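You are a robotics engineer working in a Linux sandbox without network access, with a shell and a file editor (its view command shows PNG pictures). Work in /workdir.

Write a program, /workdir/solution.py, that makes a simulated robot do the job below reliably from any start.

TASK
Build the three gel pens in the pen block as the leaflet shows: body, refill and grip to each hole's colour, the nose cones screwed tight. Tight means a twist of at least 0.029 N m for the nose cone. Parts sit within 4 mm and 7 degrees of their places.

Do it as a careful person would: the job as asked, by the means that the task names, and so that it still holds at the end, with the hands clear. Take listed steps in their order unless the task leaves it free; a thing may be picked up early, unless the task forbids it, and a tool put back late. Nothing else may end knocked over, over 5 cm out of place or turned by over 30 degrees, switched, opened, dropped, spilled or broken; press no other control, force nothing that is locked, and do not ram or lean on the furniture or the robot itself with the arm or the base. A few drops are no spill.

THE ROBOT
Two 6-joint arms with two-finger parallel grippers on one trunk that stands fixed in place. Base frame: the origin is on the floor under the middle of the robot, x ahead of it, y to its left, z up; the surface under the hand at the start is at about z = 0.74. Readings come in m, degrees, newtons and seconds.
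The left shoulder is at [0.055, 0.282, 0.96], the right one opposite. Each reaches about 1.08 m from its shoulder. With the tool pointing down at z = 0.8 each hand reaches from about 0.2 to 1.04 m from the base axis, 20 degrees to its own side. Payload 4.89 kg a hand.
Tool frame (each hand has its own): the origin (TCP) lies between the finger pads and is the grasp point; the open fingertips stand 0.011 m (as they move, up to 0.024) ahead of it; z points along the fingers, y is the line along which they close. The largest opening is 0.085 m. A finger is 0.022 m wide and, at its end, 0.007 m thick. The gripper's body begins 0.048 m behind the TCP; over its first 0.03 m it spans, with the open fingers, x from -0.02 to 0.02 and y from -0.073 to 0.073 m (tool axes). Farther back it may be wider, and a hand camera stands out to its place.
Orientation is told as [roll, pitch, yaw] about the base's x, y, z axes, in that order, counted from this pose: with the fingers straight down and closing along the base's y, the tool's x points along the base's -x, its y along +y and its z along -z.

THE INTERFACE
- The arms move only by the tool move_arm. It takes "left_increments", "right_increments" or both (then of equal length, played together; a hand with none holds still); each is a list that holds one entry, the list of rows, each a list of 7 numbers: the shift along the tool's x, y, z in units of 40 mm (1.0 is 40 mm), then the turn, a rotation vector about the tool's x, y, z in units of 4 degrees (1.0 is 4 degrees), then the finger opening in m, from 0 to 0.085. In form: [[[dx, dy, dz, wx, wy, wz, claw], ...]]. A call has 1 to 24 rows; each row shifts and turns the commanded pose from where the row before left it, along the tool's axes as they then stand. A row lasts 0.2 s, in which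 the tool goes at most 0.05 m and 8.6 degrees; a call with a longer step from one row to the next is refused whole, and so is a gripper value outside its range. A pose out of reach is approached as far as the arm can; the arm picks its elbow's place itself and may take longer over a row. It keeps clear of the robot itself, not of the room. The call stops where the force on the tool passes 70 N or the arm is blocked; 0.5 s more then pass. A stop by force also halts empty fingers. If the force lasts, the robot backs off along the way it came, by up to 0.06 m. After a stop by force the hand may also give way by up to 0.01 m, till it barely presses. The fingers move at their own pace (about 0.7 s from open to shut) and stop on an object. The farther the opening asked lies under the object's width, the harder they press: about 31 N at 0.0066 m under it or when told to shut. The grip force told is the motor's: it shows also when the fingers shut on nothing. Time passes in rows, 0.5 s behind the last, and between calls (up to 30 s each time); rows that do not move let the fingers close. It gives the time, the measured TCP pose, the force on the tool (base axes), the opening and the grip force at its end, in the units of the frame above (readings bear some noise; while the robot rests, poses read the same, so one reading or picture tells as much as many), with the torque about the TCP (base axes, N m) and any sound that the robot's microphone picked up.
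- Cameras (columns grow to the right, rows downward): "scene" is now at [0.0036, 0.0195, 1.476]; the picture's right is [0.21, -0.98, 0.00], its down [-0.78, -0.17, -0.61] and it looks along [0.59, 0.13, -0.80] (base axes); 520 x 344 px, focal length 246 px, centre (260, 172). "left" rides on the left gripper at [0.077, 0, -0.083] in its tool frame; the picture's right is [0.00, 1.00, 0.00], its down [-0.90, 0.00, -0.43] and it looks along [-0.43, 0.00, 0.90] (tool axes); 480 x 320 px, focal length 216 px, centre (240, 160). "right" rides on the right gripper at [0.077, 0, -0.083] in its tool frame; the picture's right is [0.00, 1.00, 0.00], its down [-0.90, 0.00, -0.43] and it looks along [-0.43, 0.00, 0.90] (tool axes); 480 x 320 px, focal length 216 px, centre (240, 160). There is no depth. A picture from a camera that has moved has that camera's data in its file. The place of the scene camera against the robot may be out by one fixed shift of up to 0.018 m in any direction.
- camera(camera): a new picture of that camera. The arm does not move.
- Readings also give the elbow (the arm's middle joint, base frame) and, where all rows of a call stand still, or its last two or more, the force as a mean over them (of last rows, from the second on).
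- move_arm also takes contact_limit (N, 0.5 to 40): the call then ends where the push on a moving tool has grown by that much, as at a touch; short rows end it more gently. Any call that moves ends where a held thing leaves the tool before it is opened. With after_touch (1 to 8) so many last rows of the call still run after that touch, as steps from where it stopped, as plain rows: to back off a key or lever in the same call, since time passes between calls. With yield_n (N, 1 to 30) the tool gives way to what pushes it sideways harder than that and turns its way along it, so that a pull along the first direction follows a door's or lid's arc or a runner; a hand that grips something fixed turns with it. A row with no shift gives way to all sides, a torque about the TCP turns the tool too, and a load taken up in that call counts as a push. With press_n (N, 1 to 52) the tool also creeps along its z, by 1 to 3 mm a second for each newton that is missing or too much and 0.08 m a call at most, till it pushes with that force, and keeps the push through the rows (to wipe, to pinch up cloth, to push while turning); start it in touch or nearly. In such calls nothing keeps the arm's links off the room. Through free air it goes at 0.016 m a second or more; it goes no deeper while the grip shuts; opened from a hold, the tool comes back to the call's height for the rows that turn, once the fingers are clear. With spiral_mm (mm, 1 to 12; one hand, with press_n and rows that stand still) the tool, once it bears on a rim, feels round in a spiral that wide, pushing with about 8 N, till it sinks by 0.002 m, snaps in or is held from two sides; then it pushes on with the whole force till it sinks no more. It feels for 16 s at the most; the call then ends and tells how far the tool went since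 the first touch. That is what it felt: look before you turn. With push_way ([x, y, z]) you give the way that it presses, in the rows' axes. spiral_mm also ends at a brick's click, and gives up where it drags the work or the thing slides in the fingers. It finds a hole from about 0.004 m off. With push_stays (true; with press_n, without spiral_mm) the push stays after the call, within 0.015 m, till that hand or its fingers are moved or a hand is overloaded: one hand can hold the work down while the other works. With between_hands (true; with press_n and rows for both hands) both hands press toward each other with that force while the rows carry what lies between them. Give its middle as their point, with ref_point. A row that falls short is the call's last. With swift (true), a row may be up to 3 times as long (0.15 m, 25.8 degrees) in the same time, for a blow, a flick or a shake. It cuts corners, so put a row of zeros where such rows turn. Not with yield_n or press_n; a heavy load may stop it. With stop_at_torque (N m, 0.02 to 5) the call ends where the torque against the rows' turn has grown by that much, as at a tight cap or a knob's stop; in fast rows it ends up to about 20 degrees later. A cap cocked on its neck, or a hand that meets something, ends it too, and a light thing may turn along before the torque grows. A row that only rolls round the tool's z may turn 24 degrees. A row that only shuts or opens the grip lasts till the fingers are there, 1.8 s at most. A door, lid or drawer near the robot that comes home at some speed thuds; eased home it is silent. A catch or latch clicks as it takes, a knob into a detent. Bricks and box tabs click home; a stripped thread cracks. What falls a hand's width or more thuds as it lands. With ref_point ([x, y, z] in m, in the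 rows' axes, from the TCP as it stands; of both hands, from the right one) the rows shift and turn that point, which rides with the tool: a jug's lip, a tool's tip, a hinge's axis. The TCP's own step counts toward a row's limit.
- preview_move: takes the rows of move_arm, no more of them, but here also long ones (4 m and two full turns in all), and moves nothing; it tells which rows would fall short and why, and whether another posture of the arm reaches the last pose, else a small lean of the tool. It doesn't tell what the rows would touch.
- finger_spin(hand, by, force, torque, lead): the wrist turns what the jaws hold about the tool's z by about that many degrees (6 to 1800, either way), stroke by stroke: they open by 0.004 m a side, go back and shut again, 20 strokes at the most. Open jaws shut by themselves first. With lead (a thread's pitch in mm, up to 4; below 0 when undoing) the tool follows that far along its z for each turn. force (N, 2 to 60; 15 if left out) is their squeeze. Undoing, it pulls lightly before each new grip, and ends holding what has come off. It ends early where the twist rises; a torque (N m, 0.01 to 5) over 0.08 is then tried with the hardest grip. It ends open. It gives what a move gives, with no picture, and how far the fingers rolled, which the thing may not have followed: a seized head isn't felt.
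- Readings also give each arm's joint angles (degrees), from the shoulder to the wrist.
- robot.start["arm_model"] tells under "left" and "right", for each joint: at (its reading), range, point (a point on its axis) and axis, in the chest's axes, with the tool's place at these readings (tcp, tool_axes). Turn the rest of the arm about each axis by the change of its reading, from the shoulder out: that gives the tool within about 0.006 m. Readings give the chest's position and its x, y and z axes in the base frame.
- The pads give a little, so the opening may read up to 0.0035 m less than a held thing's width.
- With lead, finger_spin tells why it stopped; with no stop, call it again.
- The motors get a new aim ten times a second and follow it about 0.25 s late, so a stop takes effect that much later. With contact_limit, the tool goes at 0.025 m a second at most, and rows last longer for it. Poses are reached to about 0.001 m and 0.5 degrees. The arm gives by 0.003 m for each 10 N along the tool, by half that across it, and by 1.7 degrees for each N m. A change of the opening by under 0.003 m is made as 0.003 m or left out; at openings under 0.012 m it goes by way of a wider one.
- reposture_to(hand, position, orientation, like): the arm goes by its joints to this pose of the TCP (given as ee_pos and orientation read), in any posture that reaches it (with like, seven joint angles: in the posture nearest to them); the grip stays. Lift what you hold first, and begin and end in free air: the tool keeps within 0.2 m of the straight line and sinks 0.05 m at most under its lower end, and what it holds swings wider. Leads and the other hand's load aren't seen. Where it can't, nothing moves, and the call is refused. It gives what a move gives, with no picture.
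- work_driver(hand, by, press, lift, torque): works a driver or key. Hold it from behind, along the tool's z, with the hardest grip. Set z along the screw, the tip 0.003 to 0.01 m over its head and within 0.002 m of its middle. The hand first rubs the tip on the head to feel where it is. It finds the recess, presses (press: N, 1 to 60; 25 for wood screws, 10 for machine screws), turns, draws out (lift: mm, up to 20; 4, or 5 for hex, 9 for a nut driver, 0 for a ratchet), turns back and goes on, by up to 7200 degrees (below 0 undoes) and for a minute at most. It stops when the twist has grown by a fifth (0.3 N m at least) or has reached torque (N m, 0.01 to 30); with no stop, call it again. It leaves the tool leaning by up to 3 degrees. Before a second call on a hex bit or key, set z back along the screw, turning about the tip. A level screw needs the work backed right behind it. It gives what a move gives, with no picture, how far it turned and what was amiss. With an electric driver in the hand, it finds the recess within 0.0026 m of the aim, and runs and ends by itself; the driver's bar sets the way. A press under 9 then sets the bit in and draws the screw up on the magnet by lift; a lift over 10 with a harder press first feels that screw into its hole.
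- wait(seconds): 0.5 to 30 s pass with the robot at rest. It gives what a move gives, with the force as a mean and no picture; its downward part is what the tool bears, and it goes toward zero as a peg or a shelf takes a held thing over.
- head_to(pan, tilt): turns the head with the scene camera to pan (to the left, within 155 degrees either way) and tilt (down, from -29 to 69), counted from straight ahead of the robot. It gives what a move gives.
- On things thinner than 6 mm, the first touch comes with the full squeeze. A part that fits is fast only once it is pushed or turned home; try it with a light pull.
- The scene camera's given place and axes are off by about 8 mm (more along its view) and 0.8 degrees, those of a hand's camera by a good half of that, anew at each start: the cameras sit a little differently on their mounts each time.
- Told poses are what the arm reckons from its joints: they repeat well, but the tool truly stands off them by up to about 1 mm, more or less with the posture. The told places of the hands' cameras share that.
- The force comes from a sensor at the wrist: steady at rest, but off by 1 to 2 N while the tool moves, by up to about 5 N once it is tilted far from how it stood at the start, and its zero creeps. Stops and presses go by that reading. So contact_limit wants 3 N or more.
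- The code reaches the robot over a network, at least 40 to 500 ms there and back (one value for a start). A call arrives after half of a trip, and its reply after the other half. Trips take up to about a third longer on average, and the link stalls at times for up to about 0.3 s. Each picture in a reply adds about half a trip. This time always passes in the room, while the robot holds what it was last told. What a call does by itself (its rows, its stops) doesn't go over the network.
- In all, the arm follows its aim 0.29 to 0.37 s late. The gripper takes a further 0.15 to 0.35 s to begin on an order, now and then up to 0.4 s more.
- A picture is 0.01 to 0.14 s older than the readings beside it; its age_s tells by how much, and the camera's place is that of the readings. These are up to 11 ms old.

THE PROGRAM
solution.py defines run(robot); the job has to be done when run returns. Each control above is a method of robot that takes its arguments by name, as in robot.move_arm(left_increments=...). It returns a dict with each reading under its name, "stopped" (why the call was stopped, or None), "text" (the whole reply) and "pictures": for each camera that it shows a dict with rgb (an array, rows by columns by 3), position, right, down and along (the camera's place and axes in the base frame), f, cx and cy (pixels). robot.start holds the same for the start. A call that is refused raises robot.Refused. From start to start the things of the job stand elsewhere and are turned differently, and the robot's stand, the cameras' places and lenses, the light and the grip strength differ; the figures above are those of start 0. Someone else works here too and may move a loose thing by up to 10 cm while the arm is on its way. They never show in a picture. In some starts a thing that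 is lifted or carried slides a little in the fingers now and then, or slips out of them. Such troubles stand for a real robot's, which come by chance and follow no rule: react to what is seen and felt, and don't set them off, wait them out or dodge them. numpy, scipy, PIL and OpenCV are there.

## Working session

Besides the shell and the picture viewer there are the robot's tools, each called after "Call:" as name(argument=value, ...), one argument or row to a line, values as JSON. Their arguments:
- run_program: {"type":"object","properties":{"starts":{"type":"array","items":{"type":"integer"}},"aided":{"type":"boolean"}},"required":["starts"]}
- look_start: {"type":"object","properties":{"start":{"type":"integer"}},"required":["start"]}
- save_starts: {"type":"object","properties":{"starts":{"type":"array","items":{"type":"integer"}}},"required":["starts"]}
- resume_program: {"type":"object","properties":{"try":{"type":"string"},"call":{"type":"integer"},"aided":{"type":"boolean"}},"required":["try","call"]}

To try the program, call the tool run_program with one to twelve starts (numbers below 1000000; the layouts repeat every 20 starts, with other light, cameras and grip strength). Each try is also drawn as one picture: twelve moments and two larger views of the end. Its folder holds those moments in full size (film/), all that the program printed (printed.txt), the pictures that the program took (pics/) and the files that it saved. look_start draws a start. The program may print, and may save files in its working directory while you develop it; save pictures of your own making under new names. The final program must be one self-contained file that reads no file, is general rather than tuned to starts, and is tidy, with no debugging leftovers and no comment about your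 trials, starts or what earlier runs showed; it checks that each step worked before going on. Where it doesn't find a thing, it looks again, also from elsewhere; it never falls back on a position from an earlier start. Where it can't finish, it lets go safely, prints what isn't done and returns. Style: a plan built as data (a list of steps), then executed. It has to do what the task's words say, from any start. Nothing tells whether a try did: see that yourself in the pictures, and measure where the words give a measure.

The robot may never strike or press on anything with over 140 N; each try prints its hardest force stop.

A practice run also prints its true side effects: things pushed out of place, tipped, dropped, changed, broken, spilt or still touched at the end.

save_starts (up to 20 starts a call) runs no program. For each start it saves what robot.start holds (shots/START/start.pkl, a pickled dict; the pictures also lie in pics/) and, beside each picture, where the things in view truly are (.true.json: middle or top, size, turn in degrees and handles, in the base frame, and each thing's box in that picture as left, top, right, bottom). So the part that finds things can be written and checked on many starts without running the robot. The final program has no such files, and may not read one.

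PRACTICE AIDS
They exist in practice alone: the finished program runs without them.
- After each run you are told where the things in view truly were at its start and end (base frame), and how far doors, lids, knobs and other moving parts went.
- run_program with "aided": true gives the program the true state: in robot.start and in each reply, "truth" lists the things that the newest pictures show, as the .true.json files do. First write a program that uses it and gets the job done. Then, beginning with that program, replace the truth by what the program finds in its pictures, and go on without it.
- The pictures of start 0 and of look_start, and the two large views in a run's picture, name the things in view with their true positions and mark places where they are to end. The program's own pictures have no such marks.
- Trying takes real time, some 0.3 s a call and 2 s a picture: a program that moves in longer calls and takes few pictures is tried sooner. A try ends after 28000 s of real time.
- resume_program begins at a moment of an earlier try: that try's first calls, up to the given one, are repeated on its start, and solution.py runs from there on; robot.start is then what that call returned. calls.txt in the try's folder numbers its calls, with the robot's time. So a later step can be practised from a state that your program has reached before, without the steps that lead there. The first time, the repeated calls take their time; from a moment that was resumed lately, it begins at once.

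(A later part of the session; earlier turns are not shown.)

```bash
cd /workdir; cat src/p4_parts.py; cat dev/raw.py
```

```text
# ---------------------------------------------------------------- the parts

@dataclass(frozen=True)
class Kind:
    """A round part. Stations count from its middle toward the end that is up in the pen."""
    name: str
    stations: tuple
    radii: tuple
    dyed: tuple         # the stations between which it has the pen's colour
    seat: float         # the height of its middle in the finished pen
    least: float        # the least likeness at which it counts as seen
    claw: float         # the opening to ask for when gripping it
    least_opening: float
    good_grasp: float   # the merit below which it is first moved to the bare table
    push: float         # the force with which it is pressed home
    bite: float         # how far it must have gone in before it may be let go
    lying_tilt: float = 90.0

    def radius(self, along):
        return np.interp(along, self.stations, self.radii)

    @property
    def half(self):
        return self.stations[-1]

    @property
    def is_long(self):
        return self.half > 0.03


BODY = Kind("body", (-0.066, 0.032, 0.0321, 0.066), (0.0057, 0.0057, 0.00475, 0.00475), (-0.059, 0.032),
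            seat=0.818, least=0.65, claw=0.0, least_opening=0.008, good_grasp=0.2, push=4, bite=0.018)
REFILL = Kind("refill", (-0.0555, 0.0375, 0.0376, 0.0555), (0.0028, 0.0028, 0.002, 0.0008), (-0.0555, 0.0375),
              seat=0.844, least=0.85, claw=0.0, least_opening=0.0025, good_grasp=0.2, push=4, bite=0.025)
GRIP = Kind("grip", (-0.014, 0.014), (0.00665, 0.00665), (-0.014, 0.014),
            seat=0.864, least=0.7, claw=0.006, least_opening=0.0069, good_grasp=1.8, push=8, bite=0.008)
CONE = Kind("nose cone", (-0.011, -0.005, 0.011), (0.00645, 0.00645, 0.0028), (),
            seat=0.889, least=0.33, claw=0.0, least_opening=0.005, good_grasp=1.3, push=5, bite=0.001, lying_tilt=103.0)
KINDS = (BODY, REFILL, GRIP, CONE)
THREAD_DEPTH = 0.003
TIP = replace(REFILL, name="refill's tip", stations=(-0.006, 0.006), radii=(0.0016, 0.001), dyed=(), seat=0.893)


@dataclass
class Part:
    kind: Kind
    colour: str
    centre: np.ndarray
    axis: np.ndarray
    score: float = 0.0
    leaning: bool = False

    def point(self, along):
        return self.centre + along * self.axis

    def tilt(self):
        return angle_between(self.axis, UP)

    def lies_flat(self):
        """Whether it is a body or a refill that lies elsewhere than in a cradle."""
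        return self.kind.is_long and 45 < self.tilt() < 135 and abs(self.centre[2] - Rest.cradles[0, 2]) > 0.003

    def moved(self, position, axes):
        return replace(self, centre=position + axes @ self.centre, axis=axes @ self.axis)

    def pose(self):
        return np.concatenate([self.centre, self.axis])

    def mirrored(self):
        """The part that has its coloured stretch in the same place, and its plain end the other way."""
        return replace(self, centre=self.point(sum(self.kind.dyed)), axis=-self.axis)

    def balls(self):
        stations = np.linspace(-self.kind.half + 0.003, self.kind.half - 0.003, int(self.kind.half / 0.003))
        return np.column_stack([self.point(stations[:, None]), self.kind.radius(stations)])

    def boxes(self):
        """Rods that enclose it closely."""
        kind, frame = self.kind, frame_along(self.axis)
        if kind is CONE:
            return [rod(self.point(-0.0065), self.point(-0.0035), 0.0066),
                    rod(self.point(0), self.point(0.008), 0.0045)]
        radius = max(kind.radii)
        return [Box(self.centre, frame, np.array([0, 0, kind.half - radius / 2]), radius)]


def outline(kind):
    """Points round a part's outline: station, angle from the outermost way, which end, and length of edge."""
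    low, high = kind.dyed or (-kind.half, kind.half)
    count = 12 if kind.is_long else 7
    rows = [(low + (i + 0.5) * (high - low) / count, side * np.pi / 2, 0, (high - low) / count)
            for i in range(count) for side in (-1, 1)]
    rows += [(station, angle, end, 0.52 * kind.radius(station))
             for station, end in ((low, -1), (high, 1)) for angle in np.radians(np.arange(-75, 76, 30))]
    rows += [(station, side * np.pi / 2, 0, 0.006)
             for station in np.arange(high + 0.003, kind.half, 0.005) for side in (-1, 1)]
    return np.array(rows).T


def likeness(kind, colour, views, poses, margin, blockers):
    """How well parts at these poses (rows of middle and axis) match the pictures.

    An outline matches where the part's colour ends on it, and where a smooth background breaks off at it."""
    station, angle, end, length = (column[:, None] for column in outline(kind))
    radius, main = kind.radius(station), station[:, 0] <= (kind.dyed or (0, kind.half))[1]
    centre, axis = poses[:, None, :3], unit(poses[:, None, 3:])
    spine = centre + station * axis
    evidence, trust = (colour, 1.0) if kind.dyed else ("odd", 0.25)
    total, count = np.zeros(len(poses)), np.full(len(poses), 0.5)
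    for view in views:
        ray = unit(centre - view.position)
        slant = (ray * axis).sum(-1, keepdims=True)
        side, onward = unit(np.cross(axis, ray)), unit(axis - slant * ray)
        radial = np.cos(angle) * end * -np.sign(slant) * unit(ray - slant * axis) + np.sin(angle) * side
        normal = np.cos(angle) * end * onward + np.sin(angle) * side * np.where(end, np.abs(slant), 1)
        shortening = np.where(end, np.linalg.norm(normal, axis=-1, keepdims=True), np.sqrt(1.000001 - slant ** 2))
        weight = (length * shortening)[..., 0]
        points = spine + radius * radial
        edge = view.project(points)
        out = view.project(points + 0.001 * unit(normal)) - edge
        step = unit(out) * np.maximum(np.linalg.norm(out, axis=-1, keepdims=True) * margin * 1000, 1.2)
        core = view.project(spine + 0.4 * radius * radial - end * 0.003 * axis)
        probes = np.stack([edge - step, edge + step, core, edge + step + 2 * out])
        inner, outer, middle, around = sample(view.maps[evidence], probes)
        rises = np.diff(sample(view.maps["tone"], edge + np.array([-1, 1, 3, 5])[:, None, None, None] * step), axis=0)
        jump, kink, rough = np.tanh(6 * np.linalg.norm([rises[0], *np.diff(rises, axis=0)], axis=-1))
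        match = 0.25 * jump + 0.6 * (kink - rough * ~np.isnan(around))
        match += trust * main * (inner - outer + 0.5 * (middle - np.nan_to_num(around)))
        shown = ~np.isnan(match)
        for box in blockers:
            shown &= ~box.hides(points, view.position)
        weight = weight / weight.sum(1, keepdims=True) * shown
        total += (weight * np.nan_to_num(match)).sum(1)
        count += 0.3 * (weight.sum(1) > 0.05) + 0.7 * weight.sum(1)
    return total / count


def ground_height(points, plates):
    height = np.full(points.shape[:-1], TABLE)
    for box in plates:
        over = (np.abs((points - box.centre) @ box.axes)[..., :2] < box.half[:2]).all(-1)
        height = np.where(over, np.maximum(height, box.centre[2] + box.half[2]), height)
    return height


def gap_below(kind, poses, plates):
    """How far each pose hovers over the table or the plates."""
    stations = np.linspace(-kind.half, kind.half, 9)[:, None]
    axis = unit(poses[:, None, 3:])
    lowest = poses[:, None, :3] + stations * axis + kind.radius(stations) * unit(axis * axis[..., 2:] - UP)
    return (lowest[..., 2] - ground_height(lowest, plates)).min(1)


def rested(kind, poses, tilt, plates):
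    """The poses set to one tilt and let down on the ground."""
    level = unit(poses[:, 3:] * (1, 1, 0))
    poses = np.column_stack([poses[:, :3], level * np.sin(np.radians(tilt)) + UP * np.cos(np.radians(tilt))])
    poses[:, 2] -= gap_below(kind, poses, plates)
    return poses


def fit_part(guess, views, blockers, settle=lambda poses: poses, cost=lambda poses: 0):
    """The pose near the guess that matches best. `settle` and `cost` bring in what is known of it."""
    kind, pose = guess.kind, guess.pose()
    spread = np.repeat([0.002, 0.18 * min(1, 0.014 / kind.half)], 3)
    for margin, share in ((0.002, 1.0), (0.0009, 0.4)):
        pose, fit = climb(lambda x: likeness(kind, guess.colour, views, settle(x), margin, blockers) - cost(x),
                          pose, share * spread, rounds=6, crowd=70)
    pose = settle(pose[None])[0]
    return replace(guess, centre=pose[:3], axis=unit(pose[3:]), score=fit)


def staying(pose, shift=(0.004, 0.004, 0.0004), sway=(0.08, 0.08, 0.006)):
    """A cost for straying from a pose."""
    def cost(poses):
        return 0.02 * (((poses[:, :3] - pose[:3]) / shift) ** 2 + ((unit(poses[:, 3:]) - pose[3:]) / sway) ** 2).sum(1)
    return cost


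def find_near(kind, colour, spot, views, blockers, plates, props):
    """The best match for a part near a spot: lying, standing or, if that matches clearly better, leaning on a prop."""
    def best_starts(tilts, count):
        if kind.is_long:
            poses = np.array([[*(spot + step * way), *way]
                              for step in np.linspace(-0.04, 0.04, 9) for way in circle(72)])
        else:
            steps = np.arange(-2, 3) * 0.003
            poses = np.array([[*point, *way]
                              for point in lattice(spot[0] + steps, spot[1] + steps, 0) for way in circle(12)])
        poses = np.vstack([rested(kind, poses[::1 if tilt else 12], tilt, plates) for tilt in tilts])
        scores = likeness(kind, colour, views, poses, 0.002, blockers)
        for _ in range(count):
            best = poses[np.argmax(scores)]
            scores[poses[:, 3:] @ best[3:] > 0.8] = -1
            yield Part(kind, colour, best[:3], best[3:])

    def hovering(poses):
        return kind.least * (0.14 + 0.35 * np.tanh(np.abs(gap_below(kind, poses, plates)) / 0.002) ** 2)

    fits = [fit_part(start, views, blockers, lambda poses: rested(kind, poses, start.tilt(), plates))
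            for start in best_starts((90,) if kind.is_long else (kind.lying_tilt, 0), 2 if kind is GRIP else 3)]
    best = max(fits, key=lambda part: part.score)
    starts = []
    if best.score > kind.least / 2 and clearance(best.balls()[None], props)[0] < 0.004:
        starts += [best] + list(() if kind.is_long else best_starts((65, 135), 2))
    if kind.is_long and best.score < 1.2 * kind.least and min(box.distance(spot) for box in props) < kind.half:
        starts += best_starts((30, 45, 60, 75), 2)
    fits += [replace(fit_part(start, views, blockers, cost=hovering), leaning=True) for start in starts]
    return max(fits, key=lambda part: part.score)


def fit_held(part, pads, views, blockers):
    """Where a part truly is that may have slid or swung between the pads, whose middle and axes are given."""
    middle, axes = pads
    pose = part.pose()
    starts = [part.moved(middle - spin @ middle + slide * UP, spin)
              for spin in turn(np.radians(np.arange(-32, 33, 2 if part.kind.is_long else 8))[:, None] * axes[:, 1])
              for slide in np.arange(-0.015, 0.0061, 0.003)]
    poses = np.array([start.pose() for start in starts])

    def cost(tries):
        shifts, ways = tries[:, :3] - pose[:3], unit(tries[:, 3:])
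        strayed = ((shifts / 0.004) ** 2 + ((ways - pose[3:]) / 0.15) ** 2).sum(1)
        askew = (ways @ axes[:, 1] / 0.02) ** 2 + (shifts @ axes[:, 1] / 0.002) ** 2
        return 0.07 * np.tanh(strayed / 2) + 0.02 * askew

    best = starts[np.argmax(likeness(part.kind, part.colour, views, poses, 0.002, blockers) - cost(poses))]
    return max((fit_part(start, views, blockers, cost=cost) for start in (part, best)), key=lambda fit: fit.score)


def tip_likeness(refill, views, blockers):
    """How clearly something thin goes on beyond a refill's coloured stretch.

    What cannot be seen counts a little; what would lie inside a solid thing counts against it."""
    points = refill.point(np.linspace(0.044, 0.053, 7)[:, None])
    across = np.array([[-0.0028], [0], [0.0028]]) + np.linspace(-0.001, 0.001, 5)
    total = 0
    for view in views:
        side = unit(np.cross(refill.axis, view.position - refill.centre))
        left, middle, right = view.at("tone", points + across[..., None, None] * side)
        steps = np.linalg.norm([middle - left, middle - right, left - right], axis=-1)
        ridge = np.tanh(5 * (steps[:2].min(0) - steps[2] / 2).clip(0))
        hidden = np.any([box.hides(points, view.position) for box in blockers], 0)
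        total += np.nan_to_num(ridge).mean(1).max() + 0.1 * (hidden | np.isnan(ridge)).mean()
    return total / len(views) - 0.3 * np.any([box.distance(points) < -0.0015 for box in blockers], 0).mean()


def right_way_round(part, views, blockers):
    """A body or a refill as it is, or with its plain end the other way if that matches better."""
    if part.kind is REFILL:
        return max(part, part.mirrored(), key=lambda refill: tip_likeness(refill, views, blockers))
    fits = likeness(BODY, part.colour, views, np.array([part.pose(), part.mirrored().pose()]), 0.0009, blockers)
    return part.mirrored() if fits[1] > fits[0] + 0.02 else part


def dye_along(part, stations, views, blockers):
    """How much of its colour a part shows at each station, on the side that faces the cameras."""
    total, seen = np.zeros(len(stations)), np.full(len(stations), 0.01)
    for view in views:
        facing = unit(np.cross(np.cross(part.axis, view.position - part.centre), part.axis))
        outward = turn(np.radians([[-25], [0], [25]]) * part.axis) @ facing
        points = part.point(stations[:, None, None]) + 0.85 * max(part.kind.radii) * outward
        dye = view.at(part.colour, points)
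        dye[np.any([box.hides(points, view.position) for box in blockers], 0)] = np.nan
        total, seen = total + np.nan_to_num(dye).mean(1), seen + (~np.isnan(dye)).mean(1)
    return total / seen


def upright_likeness(part, views, blockers):
    """How well a part matches that stands within a millimetre of this place."""
    centres = part.centre + lattice((-0.001, 0, 0.001), (-0.001, 0, 0.001), 0)
    return likeness(part.kind, part.colour, views, np.hstack([centres, np.tile(UP, (9, 1))]), 0.0009, blockers).max()


def peaks(evidence, views, middle, reach, plates, clutter, count):
    """Spots on the table and the plates where the pictures agree on something."""
    steps = np.arange(-reach, reach, 0.0025)
    spots = np.stack(np.meshgrid(middle[0] + steps, middle[1] + steps, [0.0], indexing="ij"), -1)[:, :, 0]
    spots[..., 2] = ground_height(spots, plates) + 0.007
    total, seen = np.zeros(spots.shape[:2]), np.full(spots.shape[:2], 0.7)
    for view in views:
        image = np.where(view.cover(clutter), np.nan, view.maps[evidence])
        if evidence == "odd":
            image = image * (1 - view.maps["vivid"])
        value = sample(np.float32(image), view.project(spots))
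        total, seen = total + np.nan_to_num(value), seen + ~np.isnan(value)
    blob = blur(total / seen, 1.3) - blur(total / seen, 6)
    tops = np.argwhere((blob == ndimage.maximum_filter(blob, 5)) & (blob > 0.07))
    return [spots[i, j] for i, j in sorted(tops, key=lambda top: -blob[tuple(top)])[:count]]


# ---------------------------------------------------------------- what is known of the table

ROOM = [slab((-1, -2, 0), (2, 2, TABLE)),                       # the table
        slab((-0.3, -0.5, 0), (0.185, 0.5, 0.81)),              # the plate that carries the arms
        slab((-0.3, -0.12, 0), (0.02, 0.12, 1.1)), rod((-0.01, 0, 1.1), (-0.01, 0, 1.5), 0.08),     # trunk and head
        slab((1.08, -2, 0), (2, 2, 2)), slab((-1, 0.85, 0), (2, 2, 2))]                             # walls


class Bench:
    """The stands, the loose parts, the pens as far as they are built, and what else is in the way."""

    def __init__(self):
        self.block, self.board, self.rest, self.leaflet = Block(), Board(), Rest(), Leaflet()
        self.holes = {}
        self.loose = []
        self.built = {colour: [] for colour in COLOURS}
        self.clutter = []
        self.bare = np.zeros((0, 3))

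    def seat(self, kind, colour):
        """The part as it sits in the finished pen."""
        hole = self.block.place(self.block.spots)[self.holes[colour]]
        return Part(kind, colour if kind.dyed else None, at_height(hole, kind.seat), UP)

    def pens(self, but=None):
        return [box for colour in COLOURS if colour != but for kind in self.built[colour]
                for box in self.seat(kind, colour).boxes()]

    def stands(self):
        stands = self.block, self.board, self.rest, self.leaflet
        return [box for stand in stands for box in stand.boxes()] + self.clutter

    def plates(self):
        return [stand.boxes()[0] for stand in (self.board, self.rest, self.block)]

    def blockers(self):
        return self.plates() + [self.board.boxes()[1], self.leaflet.boxes()[0]]

    def boxes(self, but=None, but_pen=None):
        """Everything in the way, the table first, but for one loose part and one colour's pen."""
        loose = [box for part in self.loose if part is not but for box in part.boxes()]
        return ROOM + self.stands() + self.pens(but_pen) + loose

    def lay_out(self, view):
        """Finds the stands, heaps of cloth and bare places in a picture of the whole table. Tells whether it did.

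        Once the block has been measured from close by, it sets the picture's place right."""
        self.clutter = []
        for stand in (self.block, self.board, self.rest, self.leaflet):
            pose, score = stand.search([view], (0.6, 0.1), 0.5)
            if score < stand.least:
                return False
            if stand.seen_close and flat_dist(stand.pose, pose) < 0.06:
                view.position = view.position + at_height(stand.pose - pose, 0)
            else:
                stand.pose = pose
        xs = np.arange(0.35, 1.05, 0.005)
        spots = lattice(xs, np.arange(-0.6, 0.8, 0.005), TABLE + 0.02).reshape(len(xs), -1, 3)
        strange = np.where(view.cover(self.stands(), 3), 0, view.maps["vivid"])
        heaps = ndimage.binary_opening(sample(np.float32(strange), view.project(spots)) > 0.5, iterations=4)
        labels, _ = ndimage.label(heaps)
        for label in range(1, labels.max() + 1):
            middle, size, yaw = cv2.minAreaRect(np.float32(spots[labels == label][:, :2]))
            self.clutter.append(Box(at_height(middle, TABLE), yawed(yaw), np.array([*size, 0.1]) / 2, 0.008))
        spots = lattice(np.arange(0.34, 0.6, 0.02), np.arange(-0.4, 0.55, 0.02), TABLE)
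        self.bare = spots[np.nan_to_num(view.at("mat", spots[:, None] + 0.07 * circle(16))).mean(1) > 0.55]
        self.loose = [Part(kind, colour, pose[:3], pose[3:]) for kind, step in ((BODY, 2), (REFILL, 1))
                      for colour, pose in zip(COLOURS, self.homes(kind)[::step])]
        return True

    def follow(self, stand, views):
        """Fits a stand anew, searching round it if it may have been moved. Tells how far it is from where it was."""
        before = stand.pose
        pose, score = stand.refined(views, before)
        if score < stand.sure or flat_dist(pose, before) > 0.003 or not stand.seen_close:
            nearby = pose, score + 0.05 + 0.1 * stand.seen_close
            pose, score = max(nearby, stand.search(views, before, 0.12), key=lambda fit: fit[1])
        stand.found = score > stand.least
        if stand.found:
            stand.pose, stand.seen_close = pose, True
            if stand is self.block:
                stand.fit_rings(views)
        return flat_dist(stand.pose, before) + 0.08 * abs(stand.pose[2] - before[2])

    def homes(self, kind):
        """The poses in which parts of this kind are laid out, if they have any."""
        if kind is BODY:
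            way = heading(np.degrees(self.rest.pose[2]))
            return [np.concatenate([spot, sign * way])
                    for spot in self.rest.place(self.rest.cradles) for sign in (1, -1)]
        if kind is REFILL:
            return [np.concatenate([spot + REFILL.half * UP, UP]) for spot in self.board.place(self.board.sockets)]
        return []

    def shows(self, kind, colour, views, blockers):
        """Whether the pictures show a part on its pen."""
        seat, blockers = self.seat(kind, colour), blockers + self.pens(but=colour)
        if kind is BODY:
            return upright_likeness(seat, views, blockers) > 0.15
        if kind is GRIP:
            return self.grip_rise(colour, views, blockers) > -0.006
        tip = upright_likeness(self.seat(TIP, colour), views, blockers)
        if kind is REFILL:
            return tip > 0.21
        return upright_likeness(replace(seat, centre=seat.point(THREAD_DEPTH / 2)), views, blockers) > tip - 0.07

    def refill_inverted(self, colour, views, blockers):
        """Whether a refill's coloured end stands out of the pen's neck, where its tip should be."""
        end = replace(self.seat(TIP, colour), colour=colour)
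        return dye_along(end, np.linspace(-0.005, 0.003, 9), views, blockers + self.pens(but=colour)).mean() > 0.72

    def grip_rise(self, colour, views, blockers):
        """How far the top of the pen's colour stands above where the grip should end."""
        stations = np.arange(-0.01, 0.045, 0.0005)
        dye = dye_along(self.seat(GRIP, colour), stations, views, blockers + self.pens(but=colour))
        edges = np.convolve(dye, np.repeat((-1, 1), 12), "same")[12:-12] / 12
        return stations[12 + np.argmax(edges)] - GRIP.half if edges.max() > 0.3 else -np.inf

    def missing(self, kind):
        """The colours of this kind that are neither in a pen nor known to lie anywhere; None for a nose cone."""
        known = [part.colour for part in self.loose if part.kind is kind]
        wanted = [colour for colour in COLOURS if kind not in self.built[colour]]
        if kind.dyed:
            return [colour for colour in wanted if colour not in known]
        return [None] * (len(wanted) - len(known))

    def forget(self, part):
        self.loose = [other for other in self.loose if other is not part]

    def scan(self, views, middle, reach):
        """Finds the loose parts within reach of a spot anew."""
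        def taken():
            return [box for part in self.loose for box in part.boxes()] + self.pens()

        def keep(fits):
            for part in sorted(fits, key=lambda part: -part.score):
                solid = taken() + self.leaflet.boxes() + self.clutter
                by_the_rings = self.block.boxes()[0].distance(part.centre) < 0.012
                least = part.kind.least * (1.25 if by_the_rings else 1)
                if (part.score > least and part.colour in self.missing(part.kind)
                        and clearance(part.balls()[None], solid)[0] > -0.004):
                    either_way = part.kind.is_long and part.tilt() > 15
                    self.loose.append(right_way_round(part, views, blockers) if either_way else part)

        self.loose = [part for part in self.loose if flat_dist(part.centre, middle) > reach]
        blockers, plates = self.blockers(), self.plates()
        fixtures = self.board.boxes()[1:] + self.rest.boxes()[1:] + self.leaflet.boxes() + self.clutter
        for kind in KINDS:
            homes = np.array([pose for pose in self.homes(kind) if flat_dist(pose, middle) < reach + 0.005])
            for colour in self.missing(kind) if len(homes) else ():
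                pose = homes[np.argmax(likeness(kind, colour, views, homes, 0.0025, blockers))]
                keep([fit_part(Part(kind, colour, pose[:3], pose[3:]), views, blockers, cost=staying(pose))])
            for colour in dict.fromkeys(self.missing(kind)):
                masks = fixtures + taken() + self.block.marks(self.holes.get(colour))
                for view in views if kind is CONE else ():
                    view.mark_odd(plates, masks)
                spots = peaks(colour or "odd", views, middle, reach + 0.012, plates, masks, 2 if colour else 6)
                props = self.stands() + taken()
                keep([find_near(kind, colour, spot, views, blockers, plates, props) for spot in spots])
exec(open('/workdir/dev/replay.py').read())
CAM=np.column_stack([[0,1,0],unit([-0.9,0,-0.43]),unit([-0.43,0,0.9])])
class FA:
    def __init__(s): s.bias=np.zeros(3)
    def add_bias(s,c): s.bias=s.bias+c
def raw_views(run,cam):
    eye=Eye(cam,FA()); out={}
    for f in sorted(glob.glob(f'/workdir/runs/{run}/pics/*_{cam}.png'),key=lambda f:int(os.path.basename(f).split('_')[0])):
        def make(f=f):
            d=json.load(open(f[:-4]+'.json')); d['rgb']=np.array(Image.open(f).convert('RGB'))
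            ax=np.column_stack([d['right'],d['down'],d['along']])@CAM.T; p=np.array(d['position'])-ax@CAMERA_AT
            sh=[b.moved(p,ax) for b,_ in hand_shape(.085)]
            v=View(d,eye,sh[1:2]+sh[4:]); v.rgb=d['rgb']; return v
        out[int(os.path.basename(f).split('_')[0])]=make
    out[0](); return eye,out
```

```bash
cd /workdir; cat runs/032_start106/printed.txt | cut -c1-250; ls runs/032_start106 | head; ls runs/032_start106/pics | wc -l; ls runs/032_start106/pics | tr '\n' ' ' | cut -c1-4000; cat dev/replay.py; cat dev/mont.py
```

```text
put a nose cone on the purple pen: the nose cone keeps escaping a close look
put a nose cone on the purple pen: the nose cone keeps escaping a close look
All three pens are built.
calls.txt
film
film.png
pics
printed.txt
solution.py
544
000_left.json 000_left.png 000_right.json 000_right.png 000_scene.json 000_scene.png 004_scene.json 004_scene.png 007_left.json 007_left.png 009_left.json 009_left.png 012_left.json 012_left.png 014_left.json 014_left.png 017_left.json 017_left.png 019_left.json 019_left.png 022_left.json 022_left.png 024_left.json 024_left.png 030_scene.json 030_scene.png 033_right.json 033_right.png 035_right.json 035_right.png 038_right.json 038_right.png 041_right.json 041_right.png 044_right.json 044_right.png 047_right.json 047_right.png 049_right.json 049_right.png 052_right.json 052_right.png 058_right.json 058_right.png 062_right.json 062_right.png 064_right.json 064_right.png 068_right.json 068_right.png 070_right.json 070_right.png 074_left.json 074_left.png 078_left.json 078_left.png 080_left.json 080_left.png 084_left.json 084_left.png 086_left.json 086_left.png 090_left.json 090_left.png 093_left.json 093_left.png 095_left.json 095_left.png 1002_right.json 1002_right.png 1005_right.json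 1005_right.png 1007_right.json 1007_right.png 1009_right.json 1009_right.png 1011_right.json 1011_right.png 1013_right.json 1013_right.png 1015_right.json 1015_right.png 1018_right.json 1018_right.png 1021_right.json 1021_right.png 1023_right.json 1023_right.png 1026_right.json 1026_right.png 1029_right.json 1029_right.png 1032_right.json 1032_right.png 1034_right.json 1034_right.png 1037_right.json 1037_right.png 1039_right.json 1039_right.png 1042_right.json 1042_right.png 1045_right.json 1045_right.png 1047_right.json 1047_right.png 1051_right.json 1051_right.png 1067_right.json 1067_right.png 1069_right.json 1069_right.png 1072_right.json 1072_right.png 1074_right.json 1074_right.png 1076_right.json 1076_right.png 1078_right.json 1078_right.png 1090_left.json 1090_left.png 1093_left.json 1093_left.png 1098_left.json 1098_left.png 1115_left.json 1115_left.png 1119_left.json 1119_left.png 111_right.json 111_right.png 1123_left.json 1123_left.png 1126_left.json 1126_left.png 113_right.json 113_right.png 117_right.json 117_right.png 127_right.json 127_right.png 131_right.json 131_right.png 137_left.json 137_left.png 139_left.json 139_left.png 143_left.json 143_left.png 157_right.json 157_right.png 159_right.json 159_right.png 163_right.json 163_right.png 173_right.json 173_right.png 177_right.json 177_right.png 182_left.json 182_left.png 185_left.json 185_left.png 188_left.json 188_left.png 201_right.json 201_right.png 203_right.json 203_right.png 207_right.json 207_right.png 216_right.json 216_right.png 219_right.json 219_right.png 222_right.json 222_right.png 224_right.json 224_right.png 227_right.json 227_right.png 241_left.json 241_left.png 244_left.json 244_left.png 248_left.json 248_left.png 268_left.json 268_left.png 271_left.json 271_left.png 278_right.json 278_right.png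 280_right.json 280_right.png 283_right.json 283_right.png 293_left.json 293_left.png 298_left.json 298_left.png 302_left.json 302_left.png 320_left.json 320_left.png 323_left.json 323_left.png 328_right.json 328_right.png 330_right.json 330_right.png 332_right.json 332_right.png 343_left.json 343_left.png 345_left.json 345_left.png 347_left.json 347_left.png 364_left.json 364_left.png 366_left.json 366_left.png 371_right.json 371_right.png 373_right.json 373_right.png 375_right.json 375_right.png 386_left.json 386_left.png 388_left.json 388_left.png 391_left.json 391_left.png 408_left.json 408_left.png 410_left.json 410_left.png 414_right.json 414_right.png 416_right.json 416_right.png 419_right.json 419_right.png 430_left.json 430_left.png 432_left.json 432_left.png 436_left.json 436_left.png 455_left.json 455_left.png 457_left.json 457_left.png 462_right.json 462_right.png 464_right.json 464_right.png 467_right.json 467_right.png 482_right.json 482_right.png 486_right.json 486_right.png 488_right.json 488_right.png 498_left.json 498_left.png 502_left.json 502_left.png 504_left.json 504_left.png 521_left.json 521_left.png 524_left.json 524_left.png 529_right.json 529_righ
import sys; sys.path.insert(0,'/workdir/dev'); from lib import *
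import json,os,types
from PIL import Image
G=src(1,2,3,4,5,6); globals().update({k:v for k,v in G.items() if not k.startswith('__')})
np.set_printoptions(precision=1,suppress=True,linewidth=200)
NAME={'body':'gel pen body','refill':'gel refill','grip':'pen grip','nose cone':'nose cone'}
def de(o):
    if isinstance(o,dict):
        if '__k' in o: return KINDS[o['__k']]
        if '__c' in o:
            x=G[o['__c']].__new__(G[o['__c']]); x.__dict__.update({k:de(v) for k,v in o.items() if k!='__c'}); return x
        return {k:de(v) for k,v in o.items()}
    if isinstance(o,(list,tuple)): return type(o)(de(x) for x in o)
    return o
class Run:
    def __init__(s,name):
        s.name=name; s.dir=f'/workdir/runs/{name}'; s.looks=pickle.load(open(s.dir+'/looks.pkl','rb'))
        s.files=sorted(glob.glob(s.dir+'/pics/*.png'),key=lambda f:int(os.path.basename(f).split('_')[0]))
    def pic(s,n):
        f=s.files[n+2]; d=json.load(open(f[:-4]+'.json')); d['rgb']=np.array(Image.open(f).convert('RGB')); return d
    def get(s,L):
        B=Builder.__new__(Builder); B.bench=de(L['bench']); B.left,B.right=de(L['arms']); arm=getattr(B,L['arm']); eye=de(L['eye']); eye.arm=arm; B.eyes={arm:eye}; vs=[]
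        for n,p,a,o,t in L['views']:
            arm.position,arm.axes,arm.opening=p,a,o; pic=s.pic(n); v=B.view(arm,pic); v.rgb=pic['rgb']; v.truth=t; vs.append(v)
        return B,arm,vs
def truths(vs,name):
    o={}
    for v in vs:
        for t in v.truth:
            if t['name']==name: o[tuple(t['centre'])]=t
    return list(o.values())
Stand.seen_close=True
import sys
from PIL import Image, ImageDraw
# mont.py out cols scale [rot] files...
out,cols,sc=sys.argv[1],int(sys.argv[2]),float(sys.argv[3]); fs=sys.argv[4:]
rot=False
if fs[0]=='rot': rot=True; fs=fs[1:]
ims=[Image.open(f).convert('RGB') for f in fs]
if rot: ims=[i.rotate(180) for i in ims]
ims=[i.resize((int(i.width*sc),int(i.height*sc)),Image.LANCZOS) for i in ims]
w=max(i.width for i in ims);h=max(i.height for i in ims)
W=Image.new('RGB',(w*cols,h*((len(ims)+cols-1)//cols)))
for k,(i,f) in enumerate(zip(ims,fs)):
    ImageDraw.Draw(i).text((4,4),f.split('/')[-1],fill=(255,255,0)); W.paste(i,(w*(k%cols),h*(k//cols)))
W.save(out)
```

```bash
cd /workdir; sed -n 330,680p src/p6_builder.py
```

```text
    # ---- at the block

    def holds_for(self, helper, colour, but=None):
        return clear_holds(helper, side_holds(self.bench.seat(BODY, colour)), self.bench.boxes(but, colour))

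    def seating(self, worker, load, colour, holds, but=None):
        """The best teamwork for putting a part on its pen, or None. A body needs no helping hand."""
        seat, best = self.bench.seat(load.kind, colour), None
        for axes, merit in seatings(worker, load, seat, self.bench.boxes(but, colour)):
            if load.kind is BODY:
                return Teamwork(axes, [], merit)
            if not holds or best is not None and merit + min(holds[0][2] - 1.3, 0) < best.merit + 0.1:
                break
            sweep = [box for bottom in (deepest(load), hover_height(load.kind))
                     for box in worker.shape(tool_position(load, axes, seat, bottom), axes, 0.026)]
            left = clear_holds(self.other(worker), holds, sweep)
            if left and (best is None or merit + min(left[0][2] - 1.3, 0) > best.merit):
                best = Teamwork(axes, left, merit + min(left[0][2] - 1.3, 0))
        return best

    def sight_pen(self, arm, colour, count, part=None):
        """Measures the block anew, in pictures of a pen that also show a held part. Gives the pictures."""
        bench = self.bench
        for _ in range(3):
            marks = bench.seat(BODY, colour).point(np.array([[-0.03], [0.03], [0.07]]))
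            if part is not None:
                marks = np.vstack([marks[:2], part.point(-part.kind.half * np.array([[1], [0.6]]))])
            views = self.look(arm, marks, count, 0.2, slant=(40, 72), places=((0, -0.15),))
            moved = bench.follow(bench.block, views)
            if not bench.block.found:
                bench.follow(bench.block, self.look(arm, bench.block.middle(), 2, 0.35, slant=(0, 30)))
            elif moved < 0.01:
                return views
        raise Trouble("the block is not seen where it should be")

    def blockers(self, arm):
        other = self.other(arm)
        return self.bench.blockers() + [box for box in other.shape()[:-6] if box.round == 0]

    def hold(self, helper, holds):
        """The helper closes round the pen's body, in a good pose that is near."""
        helper.set_claw(HOLD_OPENING)
        positions, turns, merits = columns(holds)
        merits = np.minimum(merits, 1.6) - 0.08 * np.abs(helper.chain.inverse(positions, turns)[0] - helper.q).sum(1)
        for best in np.argsort(-merits)[:9:4]:
            position, axes = positions[best], turns[best]
            if self.travel(helper, position - HOLD_APPROACH * axes[:, 2], axes):
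                break
        else:
            raise Trouble("there is no clear way to the pen for the helping hand")
        self.holding = helper
        if helper.line(position, speed=0.025, contact_limit=4):
            raise Trouble("the helping hand met something on its way to the pen")
        helper.set_claw(0.0)
        if helper.opening < BODY.least_opening:
            raise Trouble("the helping hand closed beside the pen")

    def let_go(self):
        helper, self.holding = self.holding, None
        if helper is not None:
            helper.set_claw(HOLD_OPENING)
            helper.line(helper.aim - HOLD_APPROACH * helper.aim_axes[:, 2], speed=0.05)

    def measure_load(self, worker, views):
        """Corrects how the held part lies in the hand. A short part's tilt shows only where it is large."""
        part, blockers = self.held(worker), self.blockers(self.other(worker))
        pads = worker.position + 0.012 * worker.axes[:, 2], worker.axes
        seen = fit_held(part, pads, views, blockers)
        if part.kind is BODY:
            seen = right_way_round(seen, views, blockers)
        if seen.score > part.kind.least / 2:
            if not part.kind.is_long and angle_between(seen.axis, part.axis) < 11:
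                seen = replace(seen, axis=part.axis)
            load = seen.moved(-worker.axes.T @ worker.position, worker.axes.T)
            worker.load = replace(load, axis=unit(load.axis * (1, 0, 1)))

    def line_up(self, worker, colour):
        """Brings the held part over its place, as the other hand's camera sees both. Gives the helper's holds."""
        bench, helper, kind = self.bench, self.other(worker), worker.load.kind
        for looks in range(4):
            team = self.seating(worker, worker.load, colour, [] if kind is BODY else self.holds_for(helper, colour))
            if team is None:
                raise Trouble(f"the {kind.name} cannot be put on as it lies in the hand")
            position = tool_position(worker.load, team.axes, bench.seat(kind, colour), hover_height(kind))
            if looks and dist(position, worker.position) < 0.012 and np.trace(team.axes.T @ worker.axes) > 2.97:
                worker.line(position, team.axes, speed=0.02)
                return team.holds
            self.go(worker, position, team.axes)
            views = self.sight_pen(helper, colour, 3, self.held(worker))
            if kind.dyed:
                self.measure_load(worker, views)
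        raise Trouble(f"the {kind.name} cannot be lined up")

    def insert(self, worker, colour):
        """Lowers the held part into its place; where it meets a rim, the hand feels round for the way in."""
        load, axes = worker.load, worker.aim_axes
        kind, seat = load.kind, self.bench.seat(load.kind, colour)
        rim, floor = rim_height(kind), deepest(load)

        def bottom():
            self.check_load(worker)
            return self.held(worker).point(-kind.half)[2]

        def lower_to(height, speed, limit):
            return worker.line(tool_position(load, axes, seat, height), speed=speed, contact_limit=limit)

        enough = max(rim - kind.bite, floor + 0.002)
        if lower_to(rim + 0.005, 0.02, 3) or lower_to(rim - 0.009, 0.008, 3):
            reply = worker.play([[0.0] * 6 + [worker.claw]] * 2, press_n=kind.push, spiral_mm=4,
                                push_way=list(map(float, worker.axes.T @ -UP)))
            worker.rest_here(reply)
            if kind is CONE and "sank" in (reply["stopped"] or ""):
                enough = rim + 0.002
        if floor + 0.003 < bottom() < rim - 0.004:
            worker.line(worker.aim + (floor + 0.001 - bottom()) * UP, speed=0.02, contact_limit=kind.push + 2)
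        if bottom() > enough:
            raise Trouble(f"the {kind.name} does not go in")
        worker.line(worker.aim + 0.0008 * UP)

    def put_on(self, worker, colour):
        """Puts the held part on its pen and lets go of it. One that slips out over the pen may have got there too."""
        kind = worker.load.kind
        for tries_left in (2, 1, 0):
            try:
                holds = self.line_up(worker, colour)
                if holds:
                    self.hold(self.other(worker), holds)
                self.insert(worker, colour)
                break
            except Trouble as trouble:
                print(f"Putting on the {kind.name}: {trouble}")
                if worker.load is None and flat_dist(worker.position, self.bench.seat(kind, colour).centre) < 0.05:
                    break
                if worker.load is None or not tries_left:
                    raise
                self.back_off()
        worker.load = None
        self.bench.built[colour].append(kind)
        self.last_seen[kind] = self.bench.seat(kind, colour).centre
        worker.set_claw(2 * max(kind.radii) + 0.01)
        worker.line(at_height(worker.aim, max(worker.aim[2] + 0.04, NECK_TOP + 0.06)), speed=0.04)
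        self.let_go()

    def mount(self, kind, colour):
        """Puts one part on the pen of this colour and checks in pictures that it sits."""
        bench = self.bench
        arm = self.nearer(bench.block.pose)
        if kind not in bench.built[colour]:
            worker = self.fetch(kind, colour)
            self.put_on(worker, colour)
            arm = self.other(worker)
        for count in (2, 5):
            views = self.sight_pen(arm, colour, count)
            inverted = kind is REFILL and bench.refill_inverted(colour, views, self.blockers(arm))
            if bench.shows(kind, colour, views, self.blockers(arm)) and not inverted:
                break
        else:
            if inverted:
                self.draw_refill(colour)
                raise Trouble("the refill was the wrong way round and has been drawn out")
            bench.built[colour].remove(kind)
            if kind is not REFILL or self.search(kind, colour):
                raise Trouble(f"the {kind.name} is not seen on its pen")
            print(f"The {colour} refill's tip is too faint to see; as it lies nowhere else, it must be in its body.")
            bench.built[colour].append(kind)
        rise = bench.grip_rise(colour, views, self.blockers(arm)) if kind is GRIP else 0
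        if rise > 0.003:
            self.push_grip_home(colour, rise)
            raise Trouble("the grip sat too high and has been pushed down")

    def draw_refill(self, colour):
        """Draws a refill that stands on its tip out of its body, and lays it on the table."""
        refill = replace(self.bench.seat(REFILL, colour), axis=-UP)
        self.bench.built[colour].remove(REFILL)
        try:
            self.move_aside(refill, drawing_grasps(refill), self.bench.boxes(but_pen=colour))
        except Trouble:
            if self.left.load is None and self.right.load is None:
                self.bench.built[colour].append(REFILL)     # the next look at the pen tells whether it is still there
            raise

    def close_from_above(self, colour, rise=0.0):
        """One hand holds the pen's body, and the other closes round its top. Gives that hand and its position."""
        teams = {arm: self.screwing(arm, colour) for arm in (self.right, self.left)}
        worker = max(teams, key=lambda arm: teams[arm].merit if teams[arm] else -9)
        helper, team = self.other(worker), teams[worker]
        for looks in range(4):
            if team is None:
                raise Trouble("the pen cannot be reached from above")
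            position = screwing_position(self.bench.seat(BODY, colour)) + rise * UP
            if looks and dist(position + 0.03 * UP, worker.position) < 0.01:
                break
            worker.set_claw(SCREW_OPENING)
            self.go(worker, position + 0.03 * UP, team.axes)
            self.sight_pen(helper, colour, count=2)
            team = self.screwing(worker, colour)
        self.hold(helper, team.holds)
        worker.line(position + 0.03 * UP, team.axes)
        if worker.line(position, speed=0.015, contact_limit=4):
            raise Trouble("the fingers met the top of the pen")
        worker.set_claw(0.0)
        return worker, position

    def screwing(self, worker, colour):
        """The teamwork for turning a nose cone from above, with the wrist in the middle of its range, or None."""
        axes = np.array([attitude(yaw) for yaw in range(-180, 180, 30)])
        positions = np.tile(screwing_position(self.bench.seat(BODY, colour)), (len(axes), 1))
        rolls = np.abs(worker.chain.inverse(positions, axes)[0][:, 5])
        swing = rolls < np.radians(105)
        boxes = self.bench.boxes(but_pen=colour)
        merit = min(ease(*worker.room(positions[swing] + lift * UP, axes[swing], SCREW_OPENING, boxes)).min()
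                    for lift in (0, 0.03))
        sweep = [box for turned in axes[swing] for box in worker.shape(positions[0], turned, SCREW_OPENING)]
        holds = clear_holds(self.other(worker), self.holds_for(self.other(worker), colour), sweep)
        return Teamwork(axes[np.argmin(rolls)], holds, min(merit, holds[0][2])) if holds and merit > 0 else None

    def push_grip_home(self, colour, rise):
        """Takes hold of a grip that sits too high and slides it down onto the body's shoulder."""
        worker, _ = self.close_from_above(colour, rise - 0.012)
        worker.line(worker.aim - rise * UP, speed=0.01, contact_limit=20)
        self.back_off()

    def screw(self, colour):
        """Screws the nose cone down until it twice withstands well over the twist that counts as tight."""
        if CONE not in self.bench.built[colour]:
            self.mount(CONE, colour)
        worker, position = self.close_from_above(colour)
        if worker.opening < 1.75 * max(CONE.radii):
            self.bench.built[colour].remove(CONE)
            raise Trouble("the fingers find no nose cone to turn")
        snug = False
        for _ in range(10):
            torque = TWIST if self.rolled[colour] < 1.5 * THREAD_DEGREES else 0.7 * TWIST
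            rolled, held = self.spin(worker, colour, 400, torque, position[2])
            if snug and held and rolled < 30:
                if self.rolled[colour] > 0.5 * THREAD_DEGREES:
                    return self.back_off()
                print("The nose cone binds early; it is undone and started anew.")
                self.spin(worker, colour, -self.rolled[colour] - 90, 0.3, position[2])
                self.rolled[colour], held = 0.0, False
            snug = held
            if snug:
                worker.set_claw(0.0)
                worker.follow([worker.aim] * 7, worker.aim_axes @ turn(np.radians(np.arange(3, 22, 3))[:, None] * UP))
                worker.set_claw(SCREW_OPENING)
        raise Trouble("the nose cone does not come tight")

    def spin(self, worker, colour, degrees, torque, height):
        """Turns the nose cone, then sets the open hand upright. Tells how far it went and whether it met the torque."""
        lead = 0.1 if degrees > 0 else -0.1
        reply = self.robot.finger_spin(hand=worker.name, by=float(degrees), force=30, torque=torque, lead=lead)
        worker.rest_here(reply)
        worker.claw = SCREW_OPENING
        worker.line(at_height(worker.aim, height), attitude(bearing(-worker.axes[:, 0])))
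        self.rolled[colour] += abs(reply["fingers rolled"])
        return abs(reply["fingers rolled"]), "rose" in reply["text"]

    def back_off(self):
        """Takes the working hand straight up off the pen, and then the helping hand away."""
        block = self.bench.block
        for arm in (self.left, self.right):
            if arm is self.holding or block.pose is None or flat_dist(arm.position, block.pose) > 0.14:
                continue
            if arm.load is None:
                arm.set_claw(max(arm.claw, SCREW_OPENING))
                rise = NECK_TOP + 0.06 - arm.aim[2]
            else:
                rise = hover_height(arm.load.kind) - self.held(arm).point(-arm.load.kind.half)[2]
            if rise > 0.002:
                arm.line(arm.aim + rise * UP, speed=0.025, contact_limit=15)
        self.let_go()

    def clear_hands(self):
        """Lets go safely and takes both hands away."""
        self.back_off()
        for arm in (self.left, self.right):
            if arm.load is not None:
                self.park(self.other(arm))
                self.put_aside(arm)
        for arm in (self.left, self.right, self.left):
            self.park(arm)


# ---------------------------------------------------------------- the plan

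@dataclass(frozen=True)
class Step:
    name: str
    skill: str
    arguments: tuple = ()
    pen: str = None     # the steps of one pen depend on each other; all depend on those of no pen
    tries: int = 3


PLAN = [Step("find the stands", "lay_out"),
        Step("set the left camera true", "calibrate", ("left",)),
        Step("place the stands by the block", "lay_out"),
        Step("set the right camera true", "calibrate", ("right",)),
        Step("look over the parts board", "take_stock", ("board",)),
        Step("look over the pen rest", "take_stock", ("rest",))]
PLAN += [Step(f"put in the {colour} body", "mount", (BODY, colour), colour, 6) for colour in COLOURS]
PLAN += [Step(f"put in the {colour} refill", "mount", (REFILL, colour), colour, 6) for colour in COLOURS]
PLAN += [Step(f"put on the {colour} grip", "mount", (GRIP, colour), colour, 6) for colour in COLOURS]
PLAN += [step for colour in COLOURS
         for step in (Step(f"put a nose cone on the {colour} pen", "mount", (CONE, colour), colour, 6),
                      Step(f"screw the {colour} pen's nose cone tight", "screw", (colour,), colour))]


def attempt(builder, skill, *arguments):
    """Runs one skill. Gives the trouble that stopped it, be it only a fit that came out empty, or None."""
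    try:
        getattr(builder, skill)(*arguments)
    except (Trouble, builder.robot.Refused, ValueError, IndexError) as trouble:
        return trouble
    return None


def work_through(builder, steps):
    """Executes the steps in their order, each with its tries. Gives those that are left undone."""
    undone = []
    for step in steps:
        if any(failed.pen in (None, step.pen) for failed in undone):
            undone.append(step)
            continue
        for _ in range(step.tries):
            trouble = attempt(builder, step.skill, *step.arguments)
            if trouble is None:
                break
            print(f"{step.name}: {trouble}")
            attempt(builder, "clear_hands")
            if isinstance(trouble, Lost):
                break
        if trouble is not None:
            undone.append(step)
    return undone


def run(robot):
    builder = Builder(robot)
    undone = work_through(builder, PLAN)
    undone = work_through(builder, undone)      # what was in the way may be gone by now
    attempt(builder, "clear_hands")
    print("Not done: " + "; ".join(step.name for step in undone) if undone else "All three pens are built.")
```

```bash
cd /workdir; ls runs/032_start106/pics/*.png | xargs -n1 basename | sort -n | sed 's/.png//; s/_right/r/; s/_left/l/' | tr '\n' ' ' | cut -c900-2000; grep -n finger_spin runs/032_start106/calls.txt | tr '\n' ' '; P=runs/032_start106/pics; python dev/mont.py view/m.png 3 1.0 $P/1034_right.png $P/1037_right.png $P/1039_right.png $P/1042_right.png $P/1045_right.png $P/1047_right.png $P/1051_right.png $P/1021_right.png $P/1023_right.png
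```

```text
 836r 839r 841r 845r 847r 851r 856r 858r 862r 864r 866r 868r 870r 873r 876r 878r 880r 883r 886r 888r 890r 892r 894r 896r 899r 902r 904r 906r 909r 913r 915r 918r 920r 922r 925r 928r 931r 934r 936r 938r 943r 945r 947r 949r 951r 954r 956r 958r 962r 966r 970r 972r 974r 977r 979r 981r 985r 987r 991r 994r 996r 999r 1002r 1005r 1007r 1009r 1011r 1013r 1015r 1018r 1021r 1023r 1026r 1029r 1032r 1034r 1037r 1039r 1042r 1045r 1047r 1051r 1067r 1069r 1072r 1074r 1076r 1078r 1090l 1093l 1098l 1115l 1119l 1123l 1126l 
543:543 1464.7 s finger_spin 545:545 1495.6 s finger_spin 547:547 1532.8 s finger_spin 552:552 1551.2 s finger_spin 652:652 1835.8 s finger_spin 654:654 1866.8 s finger_spin 656:656 1904.0 s finger_spin 661:661 1922.8 s finger_spin 1065:1065 3129.3 s finger_spin 1067:1067 3160.3 s finger_spin 1069:1069 3197.6 s finger_spin 1074:1074 3216.6 s finger_spin 
```

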